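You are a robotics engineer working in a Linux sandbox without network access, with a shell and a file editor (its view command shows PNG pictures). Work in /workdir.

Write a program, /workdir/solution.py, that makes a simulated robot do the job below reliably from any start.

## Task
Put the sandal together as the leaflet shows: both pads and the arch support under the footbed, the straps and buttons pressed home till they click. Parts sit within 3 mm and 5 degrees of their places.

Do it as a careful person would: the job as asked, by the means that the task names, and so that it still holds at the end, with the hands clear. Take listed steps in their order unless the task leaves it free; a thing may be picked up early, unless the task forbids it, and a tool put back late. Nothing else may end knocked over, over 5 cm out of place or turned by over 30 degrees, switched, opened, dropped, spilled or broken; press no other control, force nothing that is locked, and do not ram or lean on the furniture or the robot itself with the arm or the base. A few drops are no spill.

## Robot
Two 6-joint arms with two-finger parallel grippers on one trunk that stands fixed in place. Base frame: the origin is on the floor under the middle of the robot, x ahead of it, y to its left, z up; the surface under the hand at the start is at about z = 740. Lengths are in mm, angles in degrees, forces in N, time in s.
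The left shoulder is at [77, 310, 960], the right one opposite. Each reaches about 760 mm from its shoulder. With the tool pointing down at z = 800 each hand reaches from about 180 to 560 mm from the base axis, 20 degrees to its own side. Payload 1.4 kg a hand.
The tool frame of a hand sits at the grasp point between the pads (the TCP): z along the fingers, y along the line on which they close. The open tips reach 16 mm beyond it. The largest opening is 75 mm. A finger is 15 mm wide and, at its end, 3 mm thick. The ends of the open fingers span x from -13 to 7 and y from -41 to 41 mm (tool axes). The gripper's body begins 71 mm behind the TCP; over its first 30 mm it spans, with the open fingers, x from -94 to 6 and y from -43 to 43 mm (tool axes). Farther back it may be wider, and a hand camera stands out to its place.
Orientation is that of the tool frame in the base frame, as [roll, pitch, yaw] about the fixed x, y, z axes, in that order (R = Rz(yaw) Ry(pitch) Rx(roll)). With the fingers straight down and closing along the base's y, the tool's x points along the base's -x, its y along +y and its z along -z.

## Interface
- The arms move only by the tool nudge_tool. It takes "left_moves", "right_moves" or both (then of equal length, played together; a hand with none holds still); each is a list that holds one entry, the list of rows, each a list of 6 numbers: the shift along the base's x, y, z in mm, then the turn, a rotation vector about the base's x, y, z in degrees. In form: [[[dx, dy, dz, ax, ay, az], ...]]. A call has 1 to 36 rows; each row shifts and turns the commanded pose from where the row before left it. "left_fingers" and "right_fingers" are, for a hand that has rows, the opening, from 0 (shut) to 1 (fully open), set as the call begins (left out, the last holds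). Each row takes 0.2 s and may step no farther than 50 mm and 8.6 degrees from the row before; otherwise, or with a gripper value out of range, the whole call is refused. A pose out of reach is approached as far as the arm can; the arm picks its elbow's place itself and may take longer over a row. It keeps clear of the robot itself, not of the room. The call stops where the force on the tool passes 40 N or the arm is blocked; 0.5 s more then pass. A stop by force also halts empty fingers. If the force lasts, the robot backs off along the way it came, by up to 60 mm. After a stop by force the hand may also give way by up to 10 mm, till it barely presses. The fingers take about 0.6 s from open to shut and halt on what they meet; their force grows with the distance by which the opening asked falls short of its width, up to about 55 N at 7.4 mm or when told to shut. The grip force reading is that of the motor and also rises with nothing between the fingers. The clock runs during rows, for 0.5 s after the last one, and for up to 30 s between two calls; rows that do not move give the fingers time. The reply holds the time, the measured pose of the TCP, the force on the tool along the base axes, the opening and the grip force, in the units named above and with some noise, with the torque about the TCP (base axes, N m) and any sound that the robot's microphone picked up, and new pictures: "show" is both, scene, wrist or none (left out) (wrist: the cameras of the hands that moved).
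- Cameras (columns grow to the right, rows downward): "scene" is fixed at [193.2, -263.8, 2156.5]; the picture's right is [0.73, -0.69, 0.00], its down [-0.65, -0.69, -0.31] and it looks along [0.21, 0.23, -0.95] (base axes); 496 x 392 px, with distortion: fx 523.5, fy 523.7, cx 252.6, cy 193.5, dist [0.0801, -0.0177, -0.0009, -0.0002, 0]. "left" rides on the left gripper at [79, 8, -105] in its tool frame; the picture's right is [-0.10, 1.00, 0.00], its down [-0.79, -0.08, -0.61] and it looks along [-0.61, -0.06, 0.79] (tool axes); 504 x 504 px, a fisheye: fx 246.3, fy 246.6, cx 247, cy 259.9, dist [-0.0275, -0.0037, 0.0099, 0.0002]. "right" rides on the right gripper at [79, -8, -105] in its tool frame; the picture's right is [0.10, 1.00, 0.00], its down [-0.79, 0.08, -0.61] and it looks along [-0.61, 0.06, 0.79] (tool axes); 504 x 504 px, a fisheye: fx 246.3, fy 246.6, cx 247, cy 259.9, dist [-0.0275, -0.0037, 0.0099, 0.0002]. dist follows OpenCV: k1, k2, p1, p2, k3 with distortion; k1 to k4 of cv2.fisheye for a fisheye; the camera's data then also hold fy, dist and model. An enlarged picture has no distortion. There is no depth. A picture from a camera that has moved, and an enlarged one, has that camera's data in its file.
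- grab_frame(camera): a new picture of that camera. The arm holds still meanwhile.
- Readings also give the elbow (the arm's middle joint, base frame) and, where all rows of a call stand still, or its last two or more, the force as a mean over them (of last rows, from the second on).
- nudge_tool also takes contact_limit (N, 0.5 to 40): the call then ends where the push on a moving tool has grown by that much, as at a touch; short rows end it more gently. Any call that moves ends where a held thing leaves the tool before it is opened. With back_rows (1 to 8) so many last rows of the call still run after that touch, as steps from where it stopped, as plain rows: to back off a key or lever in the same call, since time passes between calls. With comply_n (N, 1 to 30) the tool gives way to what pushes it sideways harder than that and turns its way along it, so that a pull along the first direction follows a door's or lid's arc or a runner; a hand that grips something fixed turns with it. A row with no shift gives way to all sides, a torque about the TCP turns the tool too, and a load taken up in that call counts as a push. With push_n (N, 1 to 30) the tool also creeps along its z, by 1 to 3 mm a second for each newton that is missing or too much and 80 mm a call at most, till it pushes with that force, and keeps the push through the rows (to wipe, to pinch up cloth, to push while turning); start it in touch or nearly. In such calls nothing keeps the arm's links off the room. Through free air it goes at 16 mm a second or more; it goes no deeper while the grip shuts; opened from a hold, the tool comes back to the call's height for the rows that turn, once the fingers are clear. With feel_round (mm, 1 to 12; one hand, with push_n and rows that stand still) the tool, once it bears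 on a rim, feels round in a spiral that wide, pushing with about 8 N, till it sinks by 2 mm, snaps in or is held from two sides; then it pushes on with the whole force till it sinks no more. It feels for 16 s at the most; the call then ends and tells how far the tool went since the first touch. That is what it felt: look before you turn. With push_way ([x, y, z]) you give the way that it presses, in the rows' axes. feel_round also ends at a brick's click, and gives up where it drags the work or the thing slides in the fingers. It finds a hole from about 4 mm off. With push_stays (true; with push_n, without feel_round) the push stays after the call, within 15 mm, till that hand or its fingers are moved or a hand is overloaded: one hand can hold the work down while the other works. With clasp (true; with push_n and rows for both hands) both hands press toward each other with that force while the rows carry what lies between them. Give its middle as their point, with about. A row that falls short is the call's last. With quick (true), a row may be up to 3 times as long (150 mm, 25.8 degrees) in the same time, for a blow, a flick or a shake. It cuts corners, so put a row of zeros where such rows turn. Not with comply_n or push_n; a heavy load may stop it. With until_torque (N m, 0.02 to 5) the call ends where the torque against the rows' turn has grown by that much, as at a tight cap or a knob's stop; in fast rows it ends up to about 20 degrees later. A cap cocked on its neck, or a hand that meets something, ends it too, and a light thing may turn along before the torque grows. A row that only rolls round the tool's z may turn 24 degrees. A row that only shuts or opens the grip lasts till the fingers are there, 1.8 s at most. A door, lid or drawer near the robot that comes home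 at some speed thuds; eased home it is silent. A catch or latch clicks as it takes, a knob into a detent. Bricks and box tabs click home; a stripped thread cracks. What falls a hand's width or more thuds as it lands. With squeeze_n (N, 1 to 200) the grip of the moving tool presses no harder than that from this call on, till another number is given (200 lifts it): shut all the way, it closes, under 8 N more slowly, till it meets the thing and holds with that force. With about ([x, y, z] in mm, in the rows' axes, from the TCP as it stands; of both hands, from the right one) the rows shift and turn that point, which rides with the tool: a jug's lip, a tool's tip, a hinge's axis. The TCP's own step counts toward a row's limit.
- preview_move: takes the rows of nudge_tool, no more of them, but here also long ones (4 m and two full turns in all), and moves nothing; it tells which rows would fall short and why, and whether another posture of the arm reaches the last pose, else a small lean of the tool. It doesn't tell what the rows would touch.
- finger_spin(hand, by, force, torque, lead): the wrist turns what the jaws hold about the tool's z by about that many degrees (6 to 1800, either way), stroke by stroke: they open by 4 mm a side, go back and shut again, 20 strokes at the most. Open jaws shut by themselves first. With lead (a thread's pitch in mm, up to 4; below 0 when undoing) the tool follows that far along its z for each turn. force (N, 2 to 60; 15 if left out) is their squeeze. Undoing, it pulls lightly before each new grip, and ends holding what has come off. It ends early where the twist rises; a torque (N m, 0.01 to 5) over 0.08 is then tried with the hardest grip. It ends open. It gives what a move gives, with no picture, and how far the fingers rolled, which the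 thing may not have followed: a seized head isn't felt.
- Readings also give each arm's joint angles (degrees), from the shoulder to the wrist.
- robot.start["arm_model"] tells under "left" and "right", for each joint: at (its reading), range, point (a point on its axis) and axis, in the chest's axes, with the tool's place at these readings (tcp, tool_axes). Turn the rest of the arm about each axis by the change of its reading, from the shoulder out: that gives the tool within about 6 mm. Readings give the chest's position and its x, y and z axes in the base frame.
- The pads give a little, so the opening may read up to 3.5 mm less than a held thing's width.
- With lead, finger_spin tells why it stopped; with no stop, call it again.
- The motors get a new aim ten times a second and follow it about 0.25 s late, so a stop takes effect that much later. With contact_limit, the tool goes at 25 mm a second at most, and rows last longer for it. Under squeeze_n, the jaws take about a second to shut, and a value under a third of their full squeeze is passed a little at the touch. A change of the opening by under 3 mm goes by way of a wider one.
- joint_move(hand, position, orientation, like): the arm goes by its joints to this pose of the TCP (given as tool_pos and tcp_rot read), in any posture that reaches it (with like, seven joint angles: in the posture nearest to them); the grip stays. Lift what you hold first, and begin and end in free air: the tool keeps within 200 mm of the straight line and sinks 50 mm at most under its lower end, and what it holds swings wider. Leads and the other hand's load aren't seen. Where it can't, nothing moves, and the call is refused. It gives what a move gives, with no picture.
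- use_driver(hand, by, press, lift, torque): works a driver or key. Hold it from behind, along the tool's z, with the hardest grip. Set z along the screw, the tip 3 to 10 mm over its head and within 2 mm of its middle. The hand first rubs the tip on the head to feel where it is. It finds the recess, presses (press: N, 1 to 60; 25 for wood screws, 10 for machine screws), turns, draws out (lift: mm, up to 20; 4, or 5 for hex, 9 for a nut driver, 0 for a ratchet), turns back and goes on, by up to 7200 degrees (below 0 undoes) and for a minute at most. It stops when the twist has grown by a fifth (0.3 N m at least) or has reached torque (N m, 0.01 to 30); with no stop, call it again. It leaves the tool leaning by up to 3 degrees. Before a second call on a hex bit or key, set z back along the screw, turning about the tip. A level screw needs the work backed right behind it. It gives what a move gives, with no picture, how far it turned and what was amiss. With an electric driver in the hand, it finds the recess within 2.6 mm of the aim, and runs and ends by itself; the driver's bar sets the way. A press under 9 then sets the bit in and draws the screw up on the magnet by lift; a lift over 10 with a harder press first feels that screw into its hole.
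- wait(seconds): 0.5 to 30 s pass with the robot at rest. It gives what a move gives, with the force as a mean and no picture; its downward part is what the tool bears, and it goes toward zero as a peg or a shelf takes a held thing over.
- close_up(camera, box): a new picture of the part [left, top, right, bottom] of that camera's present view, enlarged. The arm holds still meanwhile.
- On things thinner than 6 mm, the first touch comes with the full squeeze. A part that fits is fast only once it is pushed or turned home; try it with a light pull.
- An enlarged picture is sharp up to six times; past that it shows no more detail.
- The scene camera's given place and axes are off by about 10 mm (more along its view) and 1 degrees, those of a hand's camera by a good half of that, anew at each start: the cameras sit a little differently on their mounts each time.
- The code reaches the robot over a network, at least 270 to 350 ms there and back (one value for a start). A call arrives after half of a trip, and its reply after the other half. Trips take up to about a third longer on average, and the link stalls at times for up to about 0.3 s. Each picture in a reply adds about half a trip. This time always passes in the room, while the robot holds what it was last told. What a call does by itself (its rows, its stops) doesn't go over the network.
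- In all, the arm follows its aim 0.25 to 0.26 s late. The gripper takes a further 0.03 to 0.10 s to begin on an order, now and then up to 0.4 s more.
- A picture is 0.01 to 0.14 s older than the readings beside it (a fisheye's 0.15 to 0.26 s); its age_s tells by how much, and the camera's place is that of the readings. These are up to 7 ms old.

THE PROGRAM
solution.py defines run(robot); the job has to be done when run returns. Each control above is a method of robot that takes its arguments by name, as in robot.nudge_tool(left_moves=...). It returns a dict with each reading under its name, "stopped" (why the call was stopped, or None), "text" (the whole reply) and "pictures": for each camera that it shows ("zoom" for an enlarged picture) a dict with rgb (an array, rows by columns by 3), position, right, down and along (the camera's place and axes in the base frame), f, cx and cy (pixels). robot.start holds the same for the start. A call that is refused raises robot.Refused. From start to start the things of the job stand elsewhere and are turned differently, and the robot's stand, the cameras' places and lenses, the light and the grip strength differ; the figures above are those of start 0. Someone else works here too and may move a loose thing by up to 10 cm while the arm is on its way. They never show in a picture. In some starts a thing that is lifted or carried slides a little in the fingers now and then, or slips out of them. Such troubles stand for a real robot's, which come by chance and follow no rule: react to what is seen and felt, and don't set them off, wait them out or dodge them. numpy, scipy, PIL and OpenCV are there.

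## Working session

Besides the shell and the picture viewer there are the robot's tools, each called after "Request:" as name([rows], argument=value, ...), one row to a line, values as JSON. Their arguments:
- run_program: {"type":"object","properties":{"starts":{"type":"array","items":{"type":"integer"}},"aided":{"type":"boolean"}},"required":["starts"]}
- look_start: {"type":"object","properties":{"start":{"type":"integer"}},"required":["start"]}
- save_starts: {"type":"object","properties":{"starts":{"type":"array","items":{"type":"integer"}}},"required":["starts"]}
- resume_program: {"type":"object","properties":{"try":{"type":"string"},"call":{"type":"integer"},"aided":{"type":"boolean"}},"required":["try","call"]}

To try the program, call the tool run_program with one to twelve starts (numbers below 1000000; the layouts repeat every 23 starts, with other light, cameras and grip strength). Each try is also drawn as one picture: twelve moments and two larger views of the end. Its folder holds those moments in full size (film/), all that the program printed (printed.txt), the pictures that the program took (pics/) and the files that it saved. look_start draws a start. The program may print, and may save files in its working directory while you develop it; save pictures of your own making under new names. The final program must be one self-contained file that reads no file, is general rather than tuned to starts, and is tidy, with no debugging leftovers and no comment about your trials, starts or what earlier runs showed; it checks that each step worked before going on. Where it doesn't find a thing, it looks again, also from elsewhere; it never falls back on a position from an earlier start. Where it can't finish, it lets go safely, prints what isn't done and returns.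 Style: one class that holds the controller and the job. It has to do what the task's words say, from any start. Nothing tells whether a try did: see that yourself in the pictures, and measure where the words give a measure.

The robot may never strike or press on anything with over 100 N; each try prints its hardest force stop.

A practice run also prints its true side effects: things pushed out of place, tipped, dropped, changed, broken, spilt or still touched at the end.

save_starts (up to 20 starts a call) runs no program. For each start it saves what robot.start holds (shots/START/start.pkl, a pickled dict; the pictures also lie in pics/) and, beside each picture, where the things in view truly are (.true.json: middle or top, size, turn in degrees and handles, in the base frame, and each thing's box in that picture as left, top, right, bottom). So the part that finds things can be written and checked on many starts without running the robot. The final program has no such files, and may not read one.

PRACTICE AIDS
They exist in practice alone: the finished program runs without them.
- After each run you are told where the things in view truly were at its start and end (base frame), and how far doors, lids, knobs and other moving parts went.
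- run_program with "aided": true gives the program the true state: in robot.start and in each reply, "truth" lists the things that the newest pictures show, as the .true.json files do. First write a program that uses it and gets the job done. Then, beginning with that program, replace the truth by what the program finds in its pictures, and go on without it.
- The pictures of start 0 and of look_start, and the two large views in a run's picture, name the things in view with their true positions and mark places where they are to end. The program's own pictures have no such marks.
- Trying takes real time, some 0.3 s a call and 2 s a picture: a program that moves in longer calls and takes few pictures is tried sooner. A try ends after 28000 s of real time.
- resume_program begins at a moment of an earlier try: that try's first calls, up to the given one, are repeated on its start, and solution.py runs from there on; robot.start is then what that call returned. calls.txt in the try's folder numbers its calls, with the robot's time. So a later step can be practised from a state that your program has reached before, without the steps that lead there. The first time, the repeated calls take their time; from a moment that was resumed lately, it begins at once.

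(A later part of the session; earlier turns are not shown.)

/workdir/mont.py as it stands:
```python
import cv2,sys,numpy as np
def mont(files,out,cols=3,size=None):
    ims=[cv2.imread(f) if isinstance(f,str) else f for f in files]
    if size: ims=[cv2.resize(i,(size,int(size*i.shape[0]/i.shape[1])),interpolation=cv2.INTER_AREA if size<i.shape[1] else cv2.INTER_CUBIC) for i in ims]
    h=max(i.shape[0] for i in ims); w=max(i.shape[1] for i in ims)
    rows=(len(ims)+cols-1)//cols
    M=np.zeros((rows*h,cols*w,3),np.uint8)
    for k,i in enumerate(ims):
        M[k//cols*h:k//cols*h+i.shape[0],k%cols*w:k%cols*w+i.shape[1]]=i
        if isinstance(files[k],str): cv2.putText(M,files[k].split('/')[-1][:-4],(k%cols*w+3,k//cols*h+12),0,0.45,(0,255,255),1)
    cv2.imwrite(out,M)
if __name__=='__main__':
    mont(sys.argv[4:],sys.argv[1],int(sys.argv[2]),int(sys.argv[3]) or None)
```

```bash
cd /workdir && ls -la . src dev runs && cat src/10_geom.py
```

```text
.:
total 56
drwxr-xr-x  8 agent agent 4096 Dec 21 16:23 .
drwxr-xr-x 22 root  root  4096 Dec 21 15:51 ..
drwxr-xr-x  3 agent agent 4096 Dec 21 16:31 dev
-rw-r--r--  1 agent agent  786 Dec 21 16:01 mont.py
-rw-r--r--  1 agent agent 1187 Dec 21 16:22 o1.txt
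drwxr-xr-x  2 agent agent 4096 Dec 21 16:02 pics
drwxr-xr-x 17 agent agent 4096 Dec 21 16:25 runs
drwxr-xr-x 42 agent agent 4096 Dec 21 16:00 shots
-rw-r--r--  1 agent agent 1300 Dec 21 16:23 solution.py
drwxr-xr-x  2 agent agent 4096 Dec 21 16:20 src
drwxr-xr-x  3 agent agent 4096 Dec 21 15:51 start0
-rw-r--r--  1 agent agent  676 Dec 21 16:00 tab.py
-rw-r--r--  1 agent agent  699 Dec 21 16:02 tab2.py

dev:
total 355144
drwxr-xr-x 3 agent agent      4096 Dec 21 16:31 .
drwxr-xr-x 8 agent agent      4096 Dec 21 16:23 ..
drwxr-xr-x 2 agent agent      4096 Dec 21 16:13 __pycache__
-rw-r--r-- 1 agent agent      4826 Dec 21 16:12 base.py
-rw-r--r-- 1 agent agent      1255 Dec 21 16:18 ex.py
-rw-r--r-- 1 agent agent      2582 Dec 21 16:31 fing.pkl
-rw-r--r-- 1 agent agent  54447315 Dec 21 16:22 foot.pkl
-rw-r--r-- 1 agent agent      4221 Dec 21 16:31 m_fing.py
-rw-r--r-- 1 agent agent       884 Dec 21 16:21 m_out.py
-rw-r--r-- 1 agent agent      1522 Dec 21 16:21 m_strap.py
-rw-r--r-- 1 agent agent  88779338 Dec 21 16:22 out.pkl
-rw-r--r-- 1 agent agent      8718 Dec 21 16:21 shapes.py
-rw-r--r-- 1 agent agent 220370987 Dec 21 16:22 straps.pkl

runs:
total 68
drwxr-xr-x 17 agent agent 4096 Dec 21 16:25 .
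drwxr-xr-x  8 agent agent 4096 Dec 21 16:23 ..
drwxr-xr-x  3 agent agent 4096 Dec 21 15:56 002_start1
drwxr-xr-x  4 agent agent 4096 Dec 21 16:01 004_start0
drwxr-xr-x  4 agent agent 4096 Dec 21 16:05 005_start0
drwxr-xr-x  4 agent agent 4096 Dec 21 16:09 006_start10
drwxr-xr-x  4 agent agent 4096 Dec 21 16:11 006_start6
drwxr-xr-x  4 agent agent 4096 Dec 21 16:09 006_start7
drwxr-xr-x  4 agent agent 4096 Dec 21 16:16 007_start29
drwxr-xr-x  4 agent agent 4096 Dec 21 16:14 007_start30
drwxr-xr-x  4 agent agent 4096 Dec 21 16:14 007_start33
drwxr-xr-x  4 agent agent 4096 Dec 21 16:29 008_start26
drwxr-xr-x  4 agent agent 4096 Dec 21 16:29 008_start29
drwxr-xr-x  4 agent agent 4096 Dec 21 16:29 008_start3
drwxr-xr-x  4 agent agent 4096 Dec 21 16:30 008_start41
drwxr-xr-x  4 agent agent 4096 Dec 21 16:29 008_start52
drwxr-xr-x  4 agent agent 4096 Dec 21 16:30 008_start6

src:
total 20
drwxr-xr-x 2 agent agent 4096 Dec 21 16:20 .
drwxr-xr-x 8 agent agent 4096 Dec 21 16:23 ..
-rw-r--r-- 1 agent agent 3752 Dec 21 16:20 10_geom.py
-rw-r--r-- 1 agent agent 8144 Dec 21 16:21 20_solid.py
from types import SimpleNamespace as Record

import cv2
import numpy as np
from scipy.interpolate import CubicSpline
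from scipy.spatial.transform import Rotation

# ---------------------------------------------------------------- rigid motions (mm, degrees)

X, Y, Z = np.eye(3)
HANDS = ("left", "right")
TABLE = 740.0


def unit(v):
    v = np.asarray(v, float)
    return v / (np.linalg.norm(v, axis=-1, keepdims=True) + 1e-12)


def norm(v):
    return float(np.linalg.norm(v))


def turn(vector):
    """The 4x4 turn about the origin by a rotation vector."""
    T = np.eye(4)
    T[:3, :3] = cv2.Rodrigues(np.radians(np.asarray(vector, float)))[0]
    return T


def shift(vector):
    T = np.eye(4)
    T[:3, 3] = vector
    return T


def frame(origin, x, y, z):
    T = shift(origin)
    T[:3, :3] = Rotation.from_matrix(np.array([x, y, z], float).T).as_matrix()
    return T


def inv(T):
    out = np.eye(4)
    out[:3, :3] = T[:3, :3].T
    out[:3, 3] = -T[:3, :3].T @ T[:3, 3]
    return out


def apply(T, points):
    return np.asarray(points, float) @ T[:3, :3].T + T[:3, 3]


def rotvec(T):
    return Rotation.from_matrix(T[:3, :3]).as_rotvec(degrees=True)


def moved(T, step):
    """T shifted by step[:3] and turned about its own origin by step[3:], in the outer axes."""
    out = turn(step[3:]) @ T
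    out[:3, 3] = T[:3, 3] + step[:3]
    return out


def gap(T, start):
    """The step that takes start to T."""
    return np.r_[T[:3, 3] - start[:3, 3], rotvec(T @ inv(start))]


def raised(T, height):
    return shift(Z * height) @ T


def angle(a, b):
    return float(np.degrees(np.arccos(np.clip(unit(a) @ unit(b), -1, 1))))


def heading(v):
    return float(np.degrees(np.arctan2(v[1], v[0])))


def swing(a, b):
    """The shortest turn that takes direction a to direction b."""
    return turn(unit(np.cross(a, b)) * angle(a, b))


def down(yaw=0.0, lean=0.0):
    """A tool that points down, its camera looking toward yaw, its tips leaning that way by lean."""
    return turn(Z * yaw) @ turn(Y * (180 - lean))


# ---------------------------------------------------------------- cameras

def project(cam, points):
    """Pixels of points that are given in the camera's axes."""
    x, y, z = np.atleast_2d(points).T
    k = cam.get("dist")
    if cam.get("model") == "fisheye":
        r = np.hypot(x, y) + 1e-9
        t = np.arctan2(r, z)
        s = t * np.polyval([k[3], k[2], k[1], k[0], 1], t * t) / r
        x, y = x * s, y * s
    else:
        z = np.maximum(z, 1e-3)
        x, y = x / z, y / z
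        if k is not None:
            r2 = np.minimum(x * x + y * y, 2.0)
            s = np.polyval([k[4], k[1], k[0], 1], r2)
            x, y = (x * s + 2 * k[2] * x * y + k[3] * (r2 + 2 * x * x),
                    y * s + 2 * k[3] * x * y + k[2] * (r2 + 2 * y * y))
    return np.c_[cam["f"] * x + cam["cx"], cam.get("fy", cam["f"]) * y + cam["cy"]]


def rays(cam, pixels):
    """Directions, in the camera's axes, in which it sees these pixels."""
    pixels = np.atleast_2d(np.asarray(pixels, float))
    flat = (pixels - [cam["cx"], cam["cy"]]) / cam["f"]
    for _ in range(8):
        out = np.c_[flat, np.ones(len(flat))]
        if cam.get("model") == "fisheye":
            t = np.linalg.norm(flat, axis=1)
            out = np.c_[unit(flat) * np.sin(t)[:, None], np.cos(t)]
        flat = flat + (pixels - project(cam, out)) / cam["f"]
    return unit(out)


def camera_pose(cam):
    return frame(cam["position"], cam["right"], cam["down"], cam["along"])


def sample(image, pixels):
    """Interpolated values of an image at an (n, m, 2) array of pixels."""
    return cv2.remap(image, pixels.astype(np.float32), None, cv2.INTER_LINEAR,
                     borderMode=cv2.BORDER_REPLICATE)
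```

```bash
cd /workdir && cat src/20_solid.py && cat dev/shapes.py && cat dev/base.py && cat solution.py
```

```text
# ---------------------------------------------------------------- solids and their outlines

def loft(rings, caps=(True, True), sign=1, crease=None, recess=False):
    """A skin through rings of equally many points, as vertices, triangles and edges.

    sign tells whether the skin shows more (1) or less (-1) of the part's tint than what lies
    beyond its edges, and 0 that it only hides things. A recess begins at its rim and is seen
    from inside. The edges of ring number crease count even where they are no silhouette.
    """
    rings = np.asarray(rings, float)
    r, n = rings.shape[:2]
    V = rings.reshape(-1, 3)
    at = np.arange(r * n).reshape(r, n)
    after = np.roll(at, -1, 1)
    quads = np.stack([at[:-1], after[:-1], after[1:], at[1:]], -1)
    normal = unit(np.cross(V[quads[..., 2]] - V[quads[..., 0]], V[quads[..., 3]] - V[quads[..., 1]]))
    middle = V[quads].mean(2)
    ends = [unit(np.cross(V[at[k]], V[after[k]]).sum(0)) for k in (0, -1)]
    along = np.sign(ends[0] @ (rings[1].mean(0) - rings[0].mean(0))) or 1.0
    side = -along if recess else along
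    first = np.tile(-ends[0] * along, (1, n, 1))
    last = np.tile(ends[1] * side, (1, n, 1))
    normals = np.concatenate([first, normal * side, last])
    inward = [rings[k] + np.cross(ends[k], V[after[k]] - rings[k]) * s for k, s in ((0, 1 - 2 * recess), (-1, 1))]
    middles = np.concatenate([inward[0][None], middle, inward[1][None]])

    def pairs(faces):
        return np.concatenate([np.stack([faces[:-1], faces[1:]], 2).reshape(-1, 2, 3),
                               np.stack([np.roll(faces[1:-1], 1, 1), faces[1:-1]], 2).reshape(-1, 2, 3)])

    edges = np.concatenate([np.stack([at, after], -1).reshape(-1, 2), np.stack([at[:-1], at[1:]], -1).reshape(-1, 2)])
    way = unit(V[edges[:, 1]] - V[edges[:, 0]])[:, None]
    into = pairs(middles) - V[edges[:, :1]]
    into = unit(into - way * (into * way).sum(-1, keepdims=True))
    quads = quads.reshape(-1, 4)
    triangles = [quads[:, :3], quads[:, [0, 2, 3]]]
    i = np.arange(n // 2)
    for k, cap in zip((0, -1), caps):
        if cap and not recess:
            triangles += [at[k][np.c_[i, i + 1, n - 1 - i]], at[k][np.c_[i + 1, n - 2 - i, n - 1 - i]]]
    creased = np.zeros(len(edges), bool)
    if crease is not None:
        creased[at[crease]] = True
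    signs = np.full(len(edges), sign)
    if recess:
        signs[(r - 1) * n:] = 0
    return Record(V=V, triangles=np.concatenate(triangles), edges=edges, normals=pairs(normals), into=into,
                  crease=creased, sign=signs)


def solid(tint, *lofts):
    """Lofts joined to one part. tint weighs the logarithms of red, green and blue."""
    first = np.cumsum([0] + [len(part.V) for part in lofts])
    out = Record(tint=np.array(tint, np.float32))
    for key in vars(lofts[0]):
        indexed = key in ("triangles", "edges")
        setattr(out, key, np.concatenate([getattr(part, key) + k if indexed else getattr(part, key)
                                          for part, k in zip(lofts, first)]))
    return out


def prism(outline, levels, **options):
    """A loft of a counter-clockwise outline, drawn in by inset at each (z, inset) of levels."""
    ahead = unit(np.roll(outline, -1, 0) - outline)
    both = ahead + np.roll(ahead, 1, 0)
    inward = both[:, ::-1] * [-1, 1] / (both * ahead).sum(1, keepdims=True)
    return loft([np.c_[outline + inward * inset, np.full(len(outline), z)] for z, inset in levels], **options)


def circle(radius, centre=(0, 0), n=32):
    a = np.arange(n) * 2 * np.pi / n
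    return np.c_[np.cos(a), np.sin(a)] * radius + centre


def oblong(length, width, radius=0.0, centre=(0, 0)):
    corners = np.array([(1, 1), (-1, 1), (-1, -1), (1, -1)]) * (np.array([length, width]) / 2 - radius)
    a = np.radians(np.arange(4)[:, None] * 90 + np.linspace(0, 90, 6 if radius else 1))
    return (corners[:, None] + radius * np.stack([np.cos(a), np.sin(a)], -1)).reshape(-1, 2) + centre


def smooth(points, pieces):
    """A closed spline through points."""
    points = np.vstack([points, points[:1]])
    s = np.r_[0, np.cumsum(np.linalg.norm(np.diff(points, axis=0), axis=1) ** 0.5)]
    at = np.interp(np.arange((len(s) - 1) * pieces) / pieces, np.arange(len(s)), s)
    return CubicSpline(s, points, bc_type="periodic")(at)


def hidden(points, triangles, margin=0.8):
    """Which points lie behind one of the triangles; all is given in a camera's axes."""
    out = np.zeros(len(points), bool)
    triangles = triangles[(triangles[..., 2] > 5).all(1)]
    flat = triangles[..., :2] / triangles[..., 2:]
    p = points[:, :2] / np.maximum(points[:, 2:], 1)
    low, high = flat.min(1), flat.max(1)
    i, j = np.nonzero((p[:, :1] >= low[:, 0]) & (p[:, :1] <= high[:, 0]) & (p[:, 1:] >= low[:, 1]) & (p[:, 1:] <= high[:, 1]))
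    d = flat[j] - p[i, None]
    w = d[:, [1, 2, 0], 0] * d[:, [2, 0, 1], 1] - d[:, [1, 2, 0], 1] * d[:, [2, 0, 1], 0]
    w = w / (w.sum(1, keepdims=True) + 1e-15)
    nearness = (w / triangles[j, :, 2]).sum(1)
    out[i[(w > 0).all(1) & (nearness * (points[i, 2] - margin) > 1)]] = True
    return out


def contour(shape, T, view, count=260):
    """Points on the visible edges of a shape whose pose is T in the axes of the view's camera."""
    a, b = shape.V[shape.edges[:, 0]], shape.V[shape.edges[:, 1]]
    front = (shape.normals * (inv(T)[:3, 3] - a)[:, None]).sum(-1) > 0
    e = np.flatnonzero(((front[:, 0] != front[:, 1]) | (shape.crease & front.all(1))) & (shape.sign != 0))
    size = np.array(view.cam["rgb"].shape[1::-1])
    ends = [np.clip(project(view.cam, apply(T, p[e])), 0, size) for p in (a, b)]
    run = np.r_[0, np.cumsum(np.linalg.norm(ends[0] - ends[1], axis=1))]
    s = np.arange(0.7, run[-1], max(1.5, run[-1] / count))
    k = np.searchsorted(run, s) - 1
    t, e = ((s - run[k]) / (run[k + 1] - run[k]))[:, None], e[k]
    P = a[e] + t * (b[e] - a[e])
    seen = apply(T, P)
    u = project(view.cam, seen)
    along = unit(project(view.cam, apply(T, P + 0.1 * unit(b[e] - a[e]))) - u)
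    inside = project(view.cam, apply(T, P + 0.1 * shape.into[e, 1 - front[e, 0]])) - u
    n = along[:, ::-1] * [1, -1]
    n *= -np.sign((n * inside).sum(1, keepdims=True))
    keep = (u > 3).all(1) & (u < size - 4).all(1) & (seen[:, 2] > 10)
    if keep.any():
        beside = rays(view.cam, u + n * view.cam["f"] * 0.25 / np.maximum(seen[:, 2:], 10))
        keep &= ~hidden(beside * np.linalg.norm(seen, axis=1, keepdims=True), apply(T, shape.V)[shape.triangles])
        for other in view.blockers:
            keep &= ~hidden(seen, other, 0.3)
        if view.mask is not None:
            col, row = np.clip(u, 0, size - 1).astype(int).T
            keep &= view.mask[row, col] == 0
    return Record(P=P[keep], u=u[keep], n=n[keep], sign=shape.sign[e][keep], edge=e[keep], t=t[keep])


def find_edges(view, tint, outline, reach):
    """How far out along each normal the picture has the edge, and how clear that is (0 to 1)."""
    s = np.arange(-reach - 3, reach + 3.1, 0.5)
    along = outline.n[:, ::-1] * [1, -1]
    line = outline.u[:, None] + outline.n[:, None] * s[:, None]
    rgb = sum(sample(view.rgb, line + along[:, None] * d) for d in (-1, 0, 1)) / 3
    level = np.log(rgb + 6) @ tint * outline.sign[:, None]
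    fall = level[:, 4:-8] - level[:, 8:-4]
    fall = np.minimum(fall, 0.35 + 0.3 * fall)
    best = np.argmax(fall * (1 - 0.6 * (s[6:-6] / (reach + 0.5)) ** 2), 1)
    rows = np.arange(len(best))[:, None]
    near = rgb[rows, best[:, None] + np.arange(13)]
    mix = (near * (near[:, 1:4].mean(1) - near[:, 9:12].mean(1))[:, None]).sum(-1)
    slope = np.maximum(mix[:, 2:-4] - mix[:, 4:-2], 0)
    slope = np.maximum(slope - 0.4 * slope.max(1, keepdims=True), 1e-9)
    offset = s[best + 6] + (slope * np.arange(-1.5, 1.6, 0.5)).sum(1) / slope.sum(1)
    return offset, np.clip((fall[rows[:, 0], best] - 0.03) / 0.15, 0, 1)


def make_view(cam, pose, blockers=(), mask=None):
    """A picture with its camera's pose, and what hides things in it (triangles or a mask)."""
    return Record(cam=cam, pose=pose, rgb=cam["rgb"].astype(np.float32), blockers=list(blockers), mask=mask)


import sys,pickle,glob
exec(open('/workdir/src/10_geom.py').read()); exec(open('/workdir/src/20_solid.py').read())
np.set_printoptions(precision=2,suppress=True,linewidth=200)
sys.path.insert(0,'/workdir')
from mont import mont
def px(p):
    p=(np.array(p,float)-[768.5,382.5])*[1,-1]/4.05; a=np.radians(-0.55)
    return p@np.array([[np.cos(a),np.sin(a)],[-np.sin(a),np.cos(a)]])
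OUT0=px([(236,385),(240,345),(255,308),(282,275),(320,252),(365,240),(420,237),(480,243),(540,256),(600,271),(650,279),(675,277),(692,262),(700,242),(712,236),(780,235),(795,241),(812,248),(835,246),(860,232),(876,205),(878,170),(888,157),(955,155),(968,160),(985,172),(1010,177),(1040,170),(1058,153),(1072,147),(1138,146),(1149,155),(1157,180),(1175,197),(1220,224),(1265,265),(1292,305),(1301,345),(1293,388),(1265,435),(1220,483),(1175,520),(1160,545),(1156,590),(1145,601),(1075,602),(1060,595),(1045,585),(1020,585),(990,594),(975,610),(962,618),(895,619),(884,610),(872,588),(850,576),(820,574),(798,582),(785,592),(718,593),(706,584),(700,565),(680,549),(640,541),(560,536),(480,536),(410,535),(350,525),(300,503),(262,468),(242,428)])
OUT0=np.roll(OUT0[::-1],1,0)
IN0=px([(251,385),(257,340),(280,298),(325,267),(400,254),(480,260),(560,277),(640,296),(700,300),(770,290),(840,261),(910,222),(980,198),(1050,193),(1120,201),(1190,226),(1250,272),(1283,345),(1250,428),(1190,487),(1120,531),(1050,560),(980,573),(910,569),(840,556),(770,541),(700,529),(640,523),(560,520),(480,520),(400,518),(325,499),(280,465),(257,425)])
IN0=np.roll(IN0[::-1],1,0)
def nrm(o):
    t=unit(np.roll(o,-1,0)-np.roll(o,1,0)); return t[:,::-1]*[1,-1]
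G=(1/3,1/3,1/3)
def outsole(p):
    o=OUT0+nrm(OUT0)*p['o'][:,None]; i=IN0+nrm(IN0)*p['i'][:,None]; fl=p['floor'][0]; L,W,c=p['slot']
    parts=[prism(smooth(o,2),[(0,0),(19-p['bev'][0],0),(19,p['bev'][0])],caps=(False,False),sign=-1),
      prism(smooth(i,3),[(19,-p['bev'][1]),(19-p['bev'][1],0),(fl,0)],recess=True,crease=1)]
    for ol in (circle(p['heel'][2],p['heel'][:2]),circle(p['ball'][2],p['ball'][:2]),oblong(*p['arch'][2:],p['arch'][:2])):
        parts.append(prism(ol,[(fl,0),(fl-5,0)],recess=True,crease=0))
    for x,y,s in p['slots'].reshape(3,3):
        for k in(-1,1): parts.append(prism(oblong(L,W,0,(x,y+k*s/2)),[(19,-c),(19-c,0),(9,0)],recess=True,crease=1))
    return solid(G,*parts)
S=px([(748,260),(751,569),(926,180),(930,593),(1105,172),(1108,576)]).reshape(3,2,2)
P_OUT=dict(o=np.zeros(len(OUT0)),i=np.zeros(len(IN0)),floor=[13.],bev=[.8,.5],slot=[15,5,1.],heel=[*px((401,384)),17.5],ball=[*px((993,381)),21.5],arch=[*px((695,416)),67,23.2,8.5],slots=np.c_[S.mean(1),S[:,0,1]-S[:,1,1]].ravel())
def footbed(p):
    i=IN0+nrm(IN0)*p['i'][:,None]; b=p['bev']
    return solid((1,0,-1),prism(smooth(i,3),[(0,b[1]),(b[1],0),(18-b[0],0),(18,b[0])]))
def strap(p,tint,stud):
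    half,top,leg,ex,th,crown,cw=p['arch']; tl,tw,tt,tc=p['tab']; bev=p['bev'][0]
    a=np.linspace(0,np.pi/2,400); y=half*np.cos(a).clip(0)**(2/ex); z=leg+(top-leg)*np.sin(a)**(2/ex)
    y=np.r_[half,y]; z=np.r_[tl,z]; s=np.r_[0,np.cumsum(np.hypot(np.diff(y),np.diff(z)))]
    k=np.linspace(0,s[-1],len(p['d'])+1); c=np.c_[np.interp(k,s,y),np.interp(k,s,z)]; c=np.vstack([c,c[-2::-1]*[-1,1]])
    t=unit(np.gradient(c,axis=0)); t[0]=[0,1]; t[-1]=[0,-1]; n=t[:,::-1]*[1,-1]
    d=np.r_[0,p['d'],p['d'][-2::-1],0]+np.r_[0,p['asym'],0,-p['asym'][::-1],0]
    c=c+n*d[:,None]
    outer=c+n*th/2; inner=c-n*(th/2+crown*np.maximum(0,1-np.abs(c[:,:1])/cw))
    w=p['w'][0]/2
    rings=[[(x,*q) for x,q in((w-bev,o),(w,o-m*bev),(w,i+m*bev),(w-bev,i),(bev-w,i),(-w,i+m*bev),(-w,o-m*bev),(bev-w,o))] for o,i,m in zip(outer,inner,n)]
    parts=[loft(rings)]+[prism(oblong(tw,tt,0,(0,k*half)),[(0,tc),(tc,0),(tl,0)],caps=(True,False)) for k in(-1,1)]
    if stud:
        r,h,sc,z0=p['stud']; parts.append(prism(circle(r,n=12),[(top+th/2,0),(h-sc,0),(h,sc)],sign=0))
    out=solid(tint,*parts); out.outer=outer; out.inner=inner
    return out
def PS(span,h,stud): return dict(arch=[span/2-2.5,h-2.5-(6.5 if stud else 0),18,3,5,3,18],tab=[9,14,4,1.2],bev=[1.],w=[22.],d=np.zeros(12),asym=np.zeros(11),stud=[2.7,h,1.2,0])
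def draw(view,shape,T,res=None):
    a=np.clip(view.cam['rgb'][:,:,::-1]*1.5,0,255).astype('uint8').copy(); c=contour(shape,T,view,500)
    for u in c.u: cv2.circle(a,(int(u[0]*16+.5),int(u[1]*16+.5)),10,(0,255,0),-1,cv2.LINE_AA,4)
    return a
def search(view,shape,T,R):
    """best image shift of the outline, returned as a turn of the camera"""
    c=contour(shape,T,view,200)
    if len(c.u)<10: return T,0
    L=cv2.GaussianBlur(np.log(view.rgb+6)@shape.tint,(0,0),2.5); gx=cv2.Sobel(L,-1,1,0)/8; gy=cv2.Sobel(L,-1,0,1)/8
    s=np.arange(-R,R+1,3.); D=np.stack(np.meshgrid(s,s),-1).reshape(-1,2); U=c.u[None]+D[:,None]
    g=np.dstack([gx,gy]); g=g/(np.linalg.norm(g,axis=2,keepdims=True)+0.02)
    g=cv2.remap(g,U.astype('float32'),None,cv2.INTER_LINEAR)
    sc=-(g*(c.n*c.sign[:,None])).sum(-1).mean(1); k=sc.argmax(); m=c.u.mean(0)
    a,b=rays(view.cam,[m,m+D[k]]); return swing(a,b)@T,sc[k]
def bundle(make,p,sig,stations,iters,show=None,free=True):
    """stations: list of [views,T]; joint fit of poses and shape"""
    p={k:np.array(v,float) for k,v in p.items()}; p0={k:v.copy() for k,v in p.items()}
    keys=[(k,i) for k in p if k in sig for i in range(len(p[k])) if np.broadcast_to(sig[k],len(p[k]))[i]>0] if free else []
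    sg=np.array([np.broadcast_to(sig[k],len(p[k]))[i] for k,i in keys]); n=len(keys); N=n+6*len(stations)
    for reach in iters:
        sh=make(p); dV=[]
        for k,i in keys:
            q=dict(p); q[k]=p[k].copy(); q[k][i]+=.01; dV.append((make(q).V-sh.V)/.01)
        dV=np.array(dV).reshape(n,len(sh.V),3); Js=[];rs=[];ws=[];ids=[]
        for si,(views,T) in enumerate(stations):
            for v in views:
                C=v.pose@T; c=contour(sh,C,v,500)
                if len(c.u)<5: continue
                off,w=find_edges(v,sh.tint,c,reach); Xc=apply(C,c.P)
                g=np.stack([((project(v.cam,Xc+.01*a)-c.u)*c.n).sum(1)/.01 for a in np.eye(3)],1); go=g@C[:3,:3]
                J=np.zeros((len(off),N)); E=sh.edges[c.edge]
                J[:,:n]=np.einsum('pnk,nk->np',dV[:,E[:,0]]*(1-c.t)+dV[:,E[:,1]]*c.t,go)
                J[:,n+6*si:n+6*si+6]=np.c_[go,np.radians(np.cross(c.P,go))]
                Js.append(J);rs.append(off);ws.append(w);ids.append(np.full(len(w),si))
        J=np.vstack(Js);r=np.concatenate(rs);w=np.concatenate(ws);ids=np.concatenate(ids); x=np.zeros(N)
        pr=np.r_[1/sg**2,np.tile([.02]*3+[.05]*3,len(stations))]; x0=np.r_[[p0[k][i]-p[k][i] for k,i in keys],np.zeros(N-n)]
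        for _ in range(5):
            W=w/(1+((r-J@x)/max(.5,reach/4))**2)/max(1,reach/3)**2
            H=J.T@(J*W[:,None])+np.diag(pr); x=np.linalg.solve(H,J.T@(W*r)+pr*x0)
        for (k,i),d in zip(keys,x): p[k][i]+=d
        for si,s in enumerate(stations): d=x[n+6*si:n+6*si+6]; s[1]=s[1]@shift(d[:3])@turn(d[3:])
    e=np.abs(r-J@x)
    if show=='score': return np.mean((e<1)&(w>.3))
    print('med res',np.array([np.median(e[(ids==i)&(w>.5)]) for i in range(len(stations))]),'inl',np.array([np.mean((e[ids==i]<1)&(w[ids==i]>.3)) for i in range(len(stations))]))
    return p
def load(runs,tag,objpose):
    """stations of zoom pictures with one camera pose each; view.pose maps the first camera to this camera"""
    st=[]
    for run in runs:
        D=pickle.load(open(f'/workdir/runs/{run}/log.pkl','rb')); prev=None
        for e in D['log']:
            if e['name']!='close_up': prev=None; continue
            if e['tag']!=tag: continue
            cam=e['r']['pictures']['zoom']; C=camera_pose(cam)
            if cam['f']<300: continue
            if prev is None or prev[1]!=e['k']['camera']: prev=(C,e['k']['camera']); st.append([[],inv(C)@objpose(run,D['start']['truth'])])
            v=make_view(cam,inv(C)@prev[0]); v.read=C; v.entry=e; v.run=run; st[-1][0].append(v)
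    return st
def flat(name,z):
    def f(run,truth):
        t=[t for t in truth if t['name']==name][0]; return shift([*t['centre'][:2],t['foot_top_z'][0]])@turn(Z*t['yaw'])
    return f

def init(make,p,st,alts=(np.eye(4),),R=90,rolls=(0,-3,3)):
    p={k:np.array(v,float) for k,v in p.items()}; sh=make(p)
    for s in st:
        c=[]
        for A in alts:
            for r in rolls:
                for v in s[0][:3]:
                    T=s[1]@A; m=T[:3,3]; T,sc=search(v,sh,v.pose@turn(unit(m)*r)@T,R); c.append((sc,inv(v.pose)@T))
        c.sort(key=lambda a:-a[0]); best=(-1,None)
        for sc,T in c[:5]:
            t=[s[0],T]; q=bundle(make,p,{},[t],[20,14,10,10,6,4,3],'score',free=False)
            if q>best[0]: best=(q,t[1])
        s[1]=best[1]; print(round(best[0],2),end=' ',flush=True)
    print()
import numpy as np, cv2, pickle, time
from scipy.spatial.transform import Rotation as Ro
np.set_printoptions(precision=2,suppress=True,linewidth=200)
def rot(v): return cv2.Rodrigues(np.radians(np.asarray(v,float)))[0]
def rotvec(R): return Ro.from_matrix(R[:3,:3]).as_rotvec(degrees=True)
def pose(p=(0,0,0),R=None):
    T=np.eye(4); T[:3,3]=p
    if R is not None: T[:3,:3]=R
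    return T
def inv(T): return pose(-T[:3,:3].T@T[:3,3],T[:3,:3].T)
def apply(T,P): return np.asarray(P,float)@T[:3,:3].T+T[:3,3]
def down(yaw=0,lean=0,side=0):
    # yaw 0: camera toward the robot; lean>0: fingers point away from the camera side
    return rot([0,0,yaw])@rot([0,-lean,0])@rot([side,0,0])@np.diag([-1.,1,-1])
class Arm:
    def __init__(s,m,chest):
        k=[0,1,3,4,5,6]
        s.at=np.array(m['at'])[k]; s.rng=np.array(m['range'])[k]; s.pt=np.array(m['point'])[k]+chest; a=np.array(m['axis'])[k]
        s.ax=a/np.linalg.norm(a,axis=1)[:,None]
        s.T0=pose(np.array(m['tcp'])+chest,Ro.from_matrix(np.array(m['tool_axes']).T).as_matrix())
    def fk(s,q,full=False):
        T=np.eye(4); P=[];A=[]
        for i in range(6):
            P.append(apply(T,s.pt[i])); A.append(T[:3,:3]@s.ax[i])
            R=rot(s.ax[i]*(q[i]-s.at[i])); T=T@pose(s.pt[i]-R@s.pt[i],R)
        T=T@s.T0
        return (T,np.array(P),np.array(A)) if full else T
    def ik(s,T,q):
        q=np.array(q,float)
        for it in range(60):
            C,P,A=s.fk(q,True)
            e=np.r_[T[:3,3]-C[:3,3],3*rotvec(T[:3,:3]@C[:3,:3].T)]
            if np.linalg.norm(e)<0.02: break
            J=np.vstack([np.radians(np.cross(A,C[:3,3]-P)).T,3*A.T])
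            d=np.linalg.solve(J.T@J+0.02*np.eye(6),J.T@e); d*=min(1,20/np.abs(d).max())
            q=np.clip(q+d,s.rng[:,0],s.rng[:,1])
        return q,np.linalg.norm(e)
def tool(r,h): return pose(r[h+'_tool_pos'],Ro.from_euler('xyz',r[h+'_tcp_rot'],degrees=True).as_matrix())
def joints(r,h): return np.array(r[h+'_joint angles'])[[0,1,3,4,5,6]]
def campose(p): return pose(p['position'],Ro.from_matrix(np.array([p['right'],p['down'],p['along']]).T).as_matrix())
def project(p,X):
    X=np.atleast_2d(X); m=p.get('model')
    if m=='fisheye':
        r=np.hypot(X[:,0],X[:,1])+1e-9; t=np.arctan2(r,X[:,2]); k=p['dist']; t2=t*t
        s=t*(1+t2*(k[0]+t2*(k[1]+t2*(k[2]+t2*k[3]))))/r; x=X[:,0]*s; y=X[:,1]*s
    else:
        x=X[:,0]/X[:,2]; y=X[:,1]/X[:,2]
        if m=='radial':
            k=p['dist']; r2=x*x+y*y; g=1+r2*(k[0]+r2*(k[1]+r2*k[4]))
            x,y=x*g+2*k[2]*x*y+k[3]*(r2+2*x*x),y*g+k[2]*(r2+2*y*y)+2*k[3]*x*y
    return np.c_[p['f']*x+p['cx'],p.get('fy',p['f'])*y+p['cy']]
class Bot:
    def __init__(s,robot):
        s.r=robot; s.last=robot.start; s.log=[]
        s.cmd={h:tool(s.last,h) for h in('left','right')}
        s.cam=dict(robot.start['pictures'])
        if 'arm_model' in robot.start:
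            s.arm={h:Arm(robot.start['arm_model'][h],np.array([0,0,960.])) for h in('left','right')}
        s.mount={h:inv(s.cmd[h])@campose(s.cam[h]) for h in('left','right') if h in s.cam}
    def call(s,name,tag='',**k):
        r=getattr(s.r,name)(**k)
        if 'left_tool_pos' in r: s.last=r
        s.log.append(dict(name=name,tag=tag,k=k,r=r,last={a:b for a,b in s.last.items() if a not in('pictures','text')},cmd=dict(s.cmd)))
        if r.get('stopped'): print('STOP',tag,r['stopped'])
        return r
    def go(s,h,T,step=30,astep=6,hold=0,fingers=None,tag='',**k):
        C=s.cmd[h]; d=T[:3,3]-C[:3,3]; a=rotvec(T[:3,:3]@C[:3,:3].T)
        n=max(1,int(np.ceil(max(np.linalg.norm(d)/step,np.linalg.norm(a)/astep))))
        rows=[(np.r_[d,a]/n).tolist()]*n+[[0.]*6]*hold
        if fingers is not None: k[h+'_fingers']=fingers
        s.cmd[h]=T.copy()
        while rows:
            r=s.call('nudge_tool',tag,**{h+'_moves':[rows[:36]]},**k); rows=rows[36:]
        return r
    def zoom(s,cam,P,half,tag=''):
        C=campose(s.cam[cam]) if cam=='scene' else tool(s.last,cam)@s.mount[cam]
        u=project(s.cam[cam],apply(inv(C),P))[0]; H,W=s.cam[cam]['rgb'].shape[:2]
        hw=half; hh=half*H/W
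        u=np.clip(u,[hw,hh],[W-hw,H-hh])
        return s.call('close_up',tag,camera=cam,box=[int(u[0]-hw),int(u[1]-hh),int(u[0]+hw),int(u[1]+hh)])
    def save(s): pickle.dump(dict(start=s.r.start,log=s.log),open('log.pkl','wb'))
def unproject(p,U):
    U=np.atleast_2d(np.asarray(U,float)); x=(U[:,0]-p['cx'])/p['f']; y=(U[:,1]-p['cy'])/p.get('fy',p['f']); m=p.get('model')
    if m=='fisheye':
        d=np.hypot(x,y)+1e-9; t=d.copy(); k=p['dist']
        for _ in range(8): t2=t*t; t=d/(1+t2*(k[0]+t2*(k[1]+t2*(k[2]+t2*k[3]))))
        return np.c_[x/d*np.sin(t),y/d*np.sin(t),np.cos(t)]
    X=np.c_[x,y,np.ones(len(x))]
    if m=='radial':
        for _ in range(8): X[:,:2]+=(U-project(p,X))/p['f']
    return X/np.linalg.norm(X,axis=1)[:,None]
import sys; sys.path.insert(0,'/workdir/dev')
from base import *
def run(robot):
    b=Bot(robot); rg=np.random.default_rng(int(abs(robot.start['left_tool_pos'][0])*10))
    def home(h): b.go(h,pose([220,400 if h=='left' else -400,1000],down()),step=45,astep=8)
    home('left'); home('right')
    for h,sg in(('right',-1),('left',1)):
        b.go(h,pose([330,sg*300,900],down(0,10)),step=45,astep=8)
        for f in(1,.6,.25,0):
            b.go(h,b.cmd[h],hold=3,fingers=f,tag='finger',show='wrist')
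            b.call('close_up','finger',camera=h,box=[147,190,347,390] if f>.5 else [187,220,307,340])
        n=0
        while n<26:
            p=[rg.uniform(250,480),sg*rg.uniform(-40,430),rg.uniform(875,1000)]
            yaw=rg.uniform(-100,100); G=pose(p,down(yaw,rg.uniform(-25,25),rg.uniform(-20,20)))
            q,e=b.arm[h].ik(G,joints(b.last,h))
            if e>1 or abs(q[5])>112 or abs(q[3])>84 or abs(rotvec(G@inv(b.cmd[h]))).max()>150: continue
            n+=1
            b.go(h,G,step=48,astep=8.4,hold=2,tag='kin',show='wrist')
            if n%9==0:
                for d in([15,15,15,3,3,3],[-15,-15,-15,-3,-3,-3]):
                    b.go(h,pose(G[:3,3]+d[:3],rot(d[3:])@G[:3,:3]))
                    b.go(h,G,hold=2,tag='kin',show='wrist')
        home(h)
    b.save()
```

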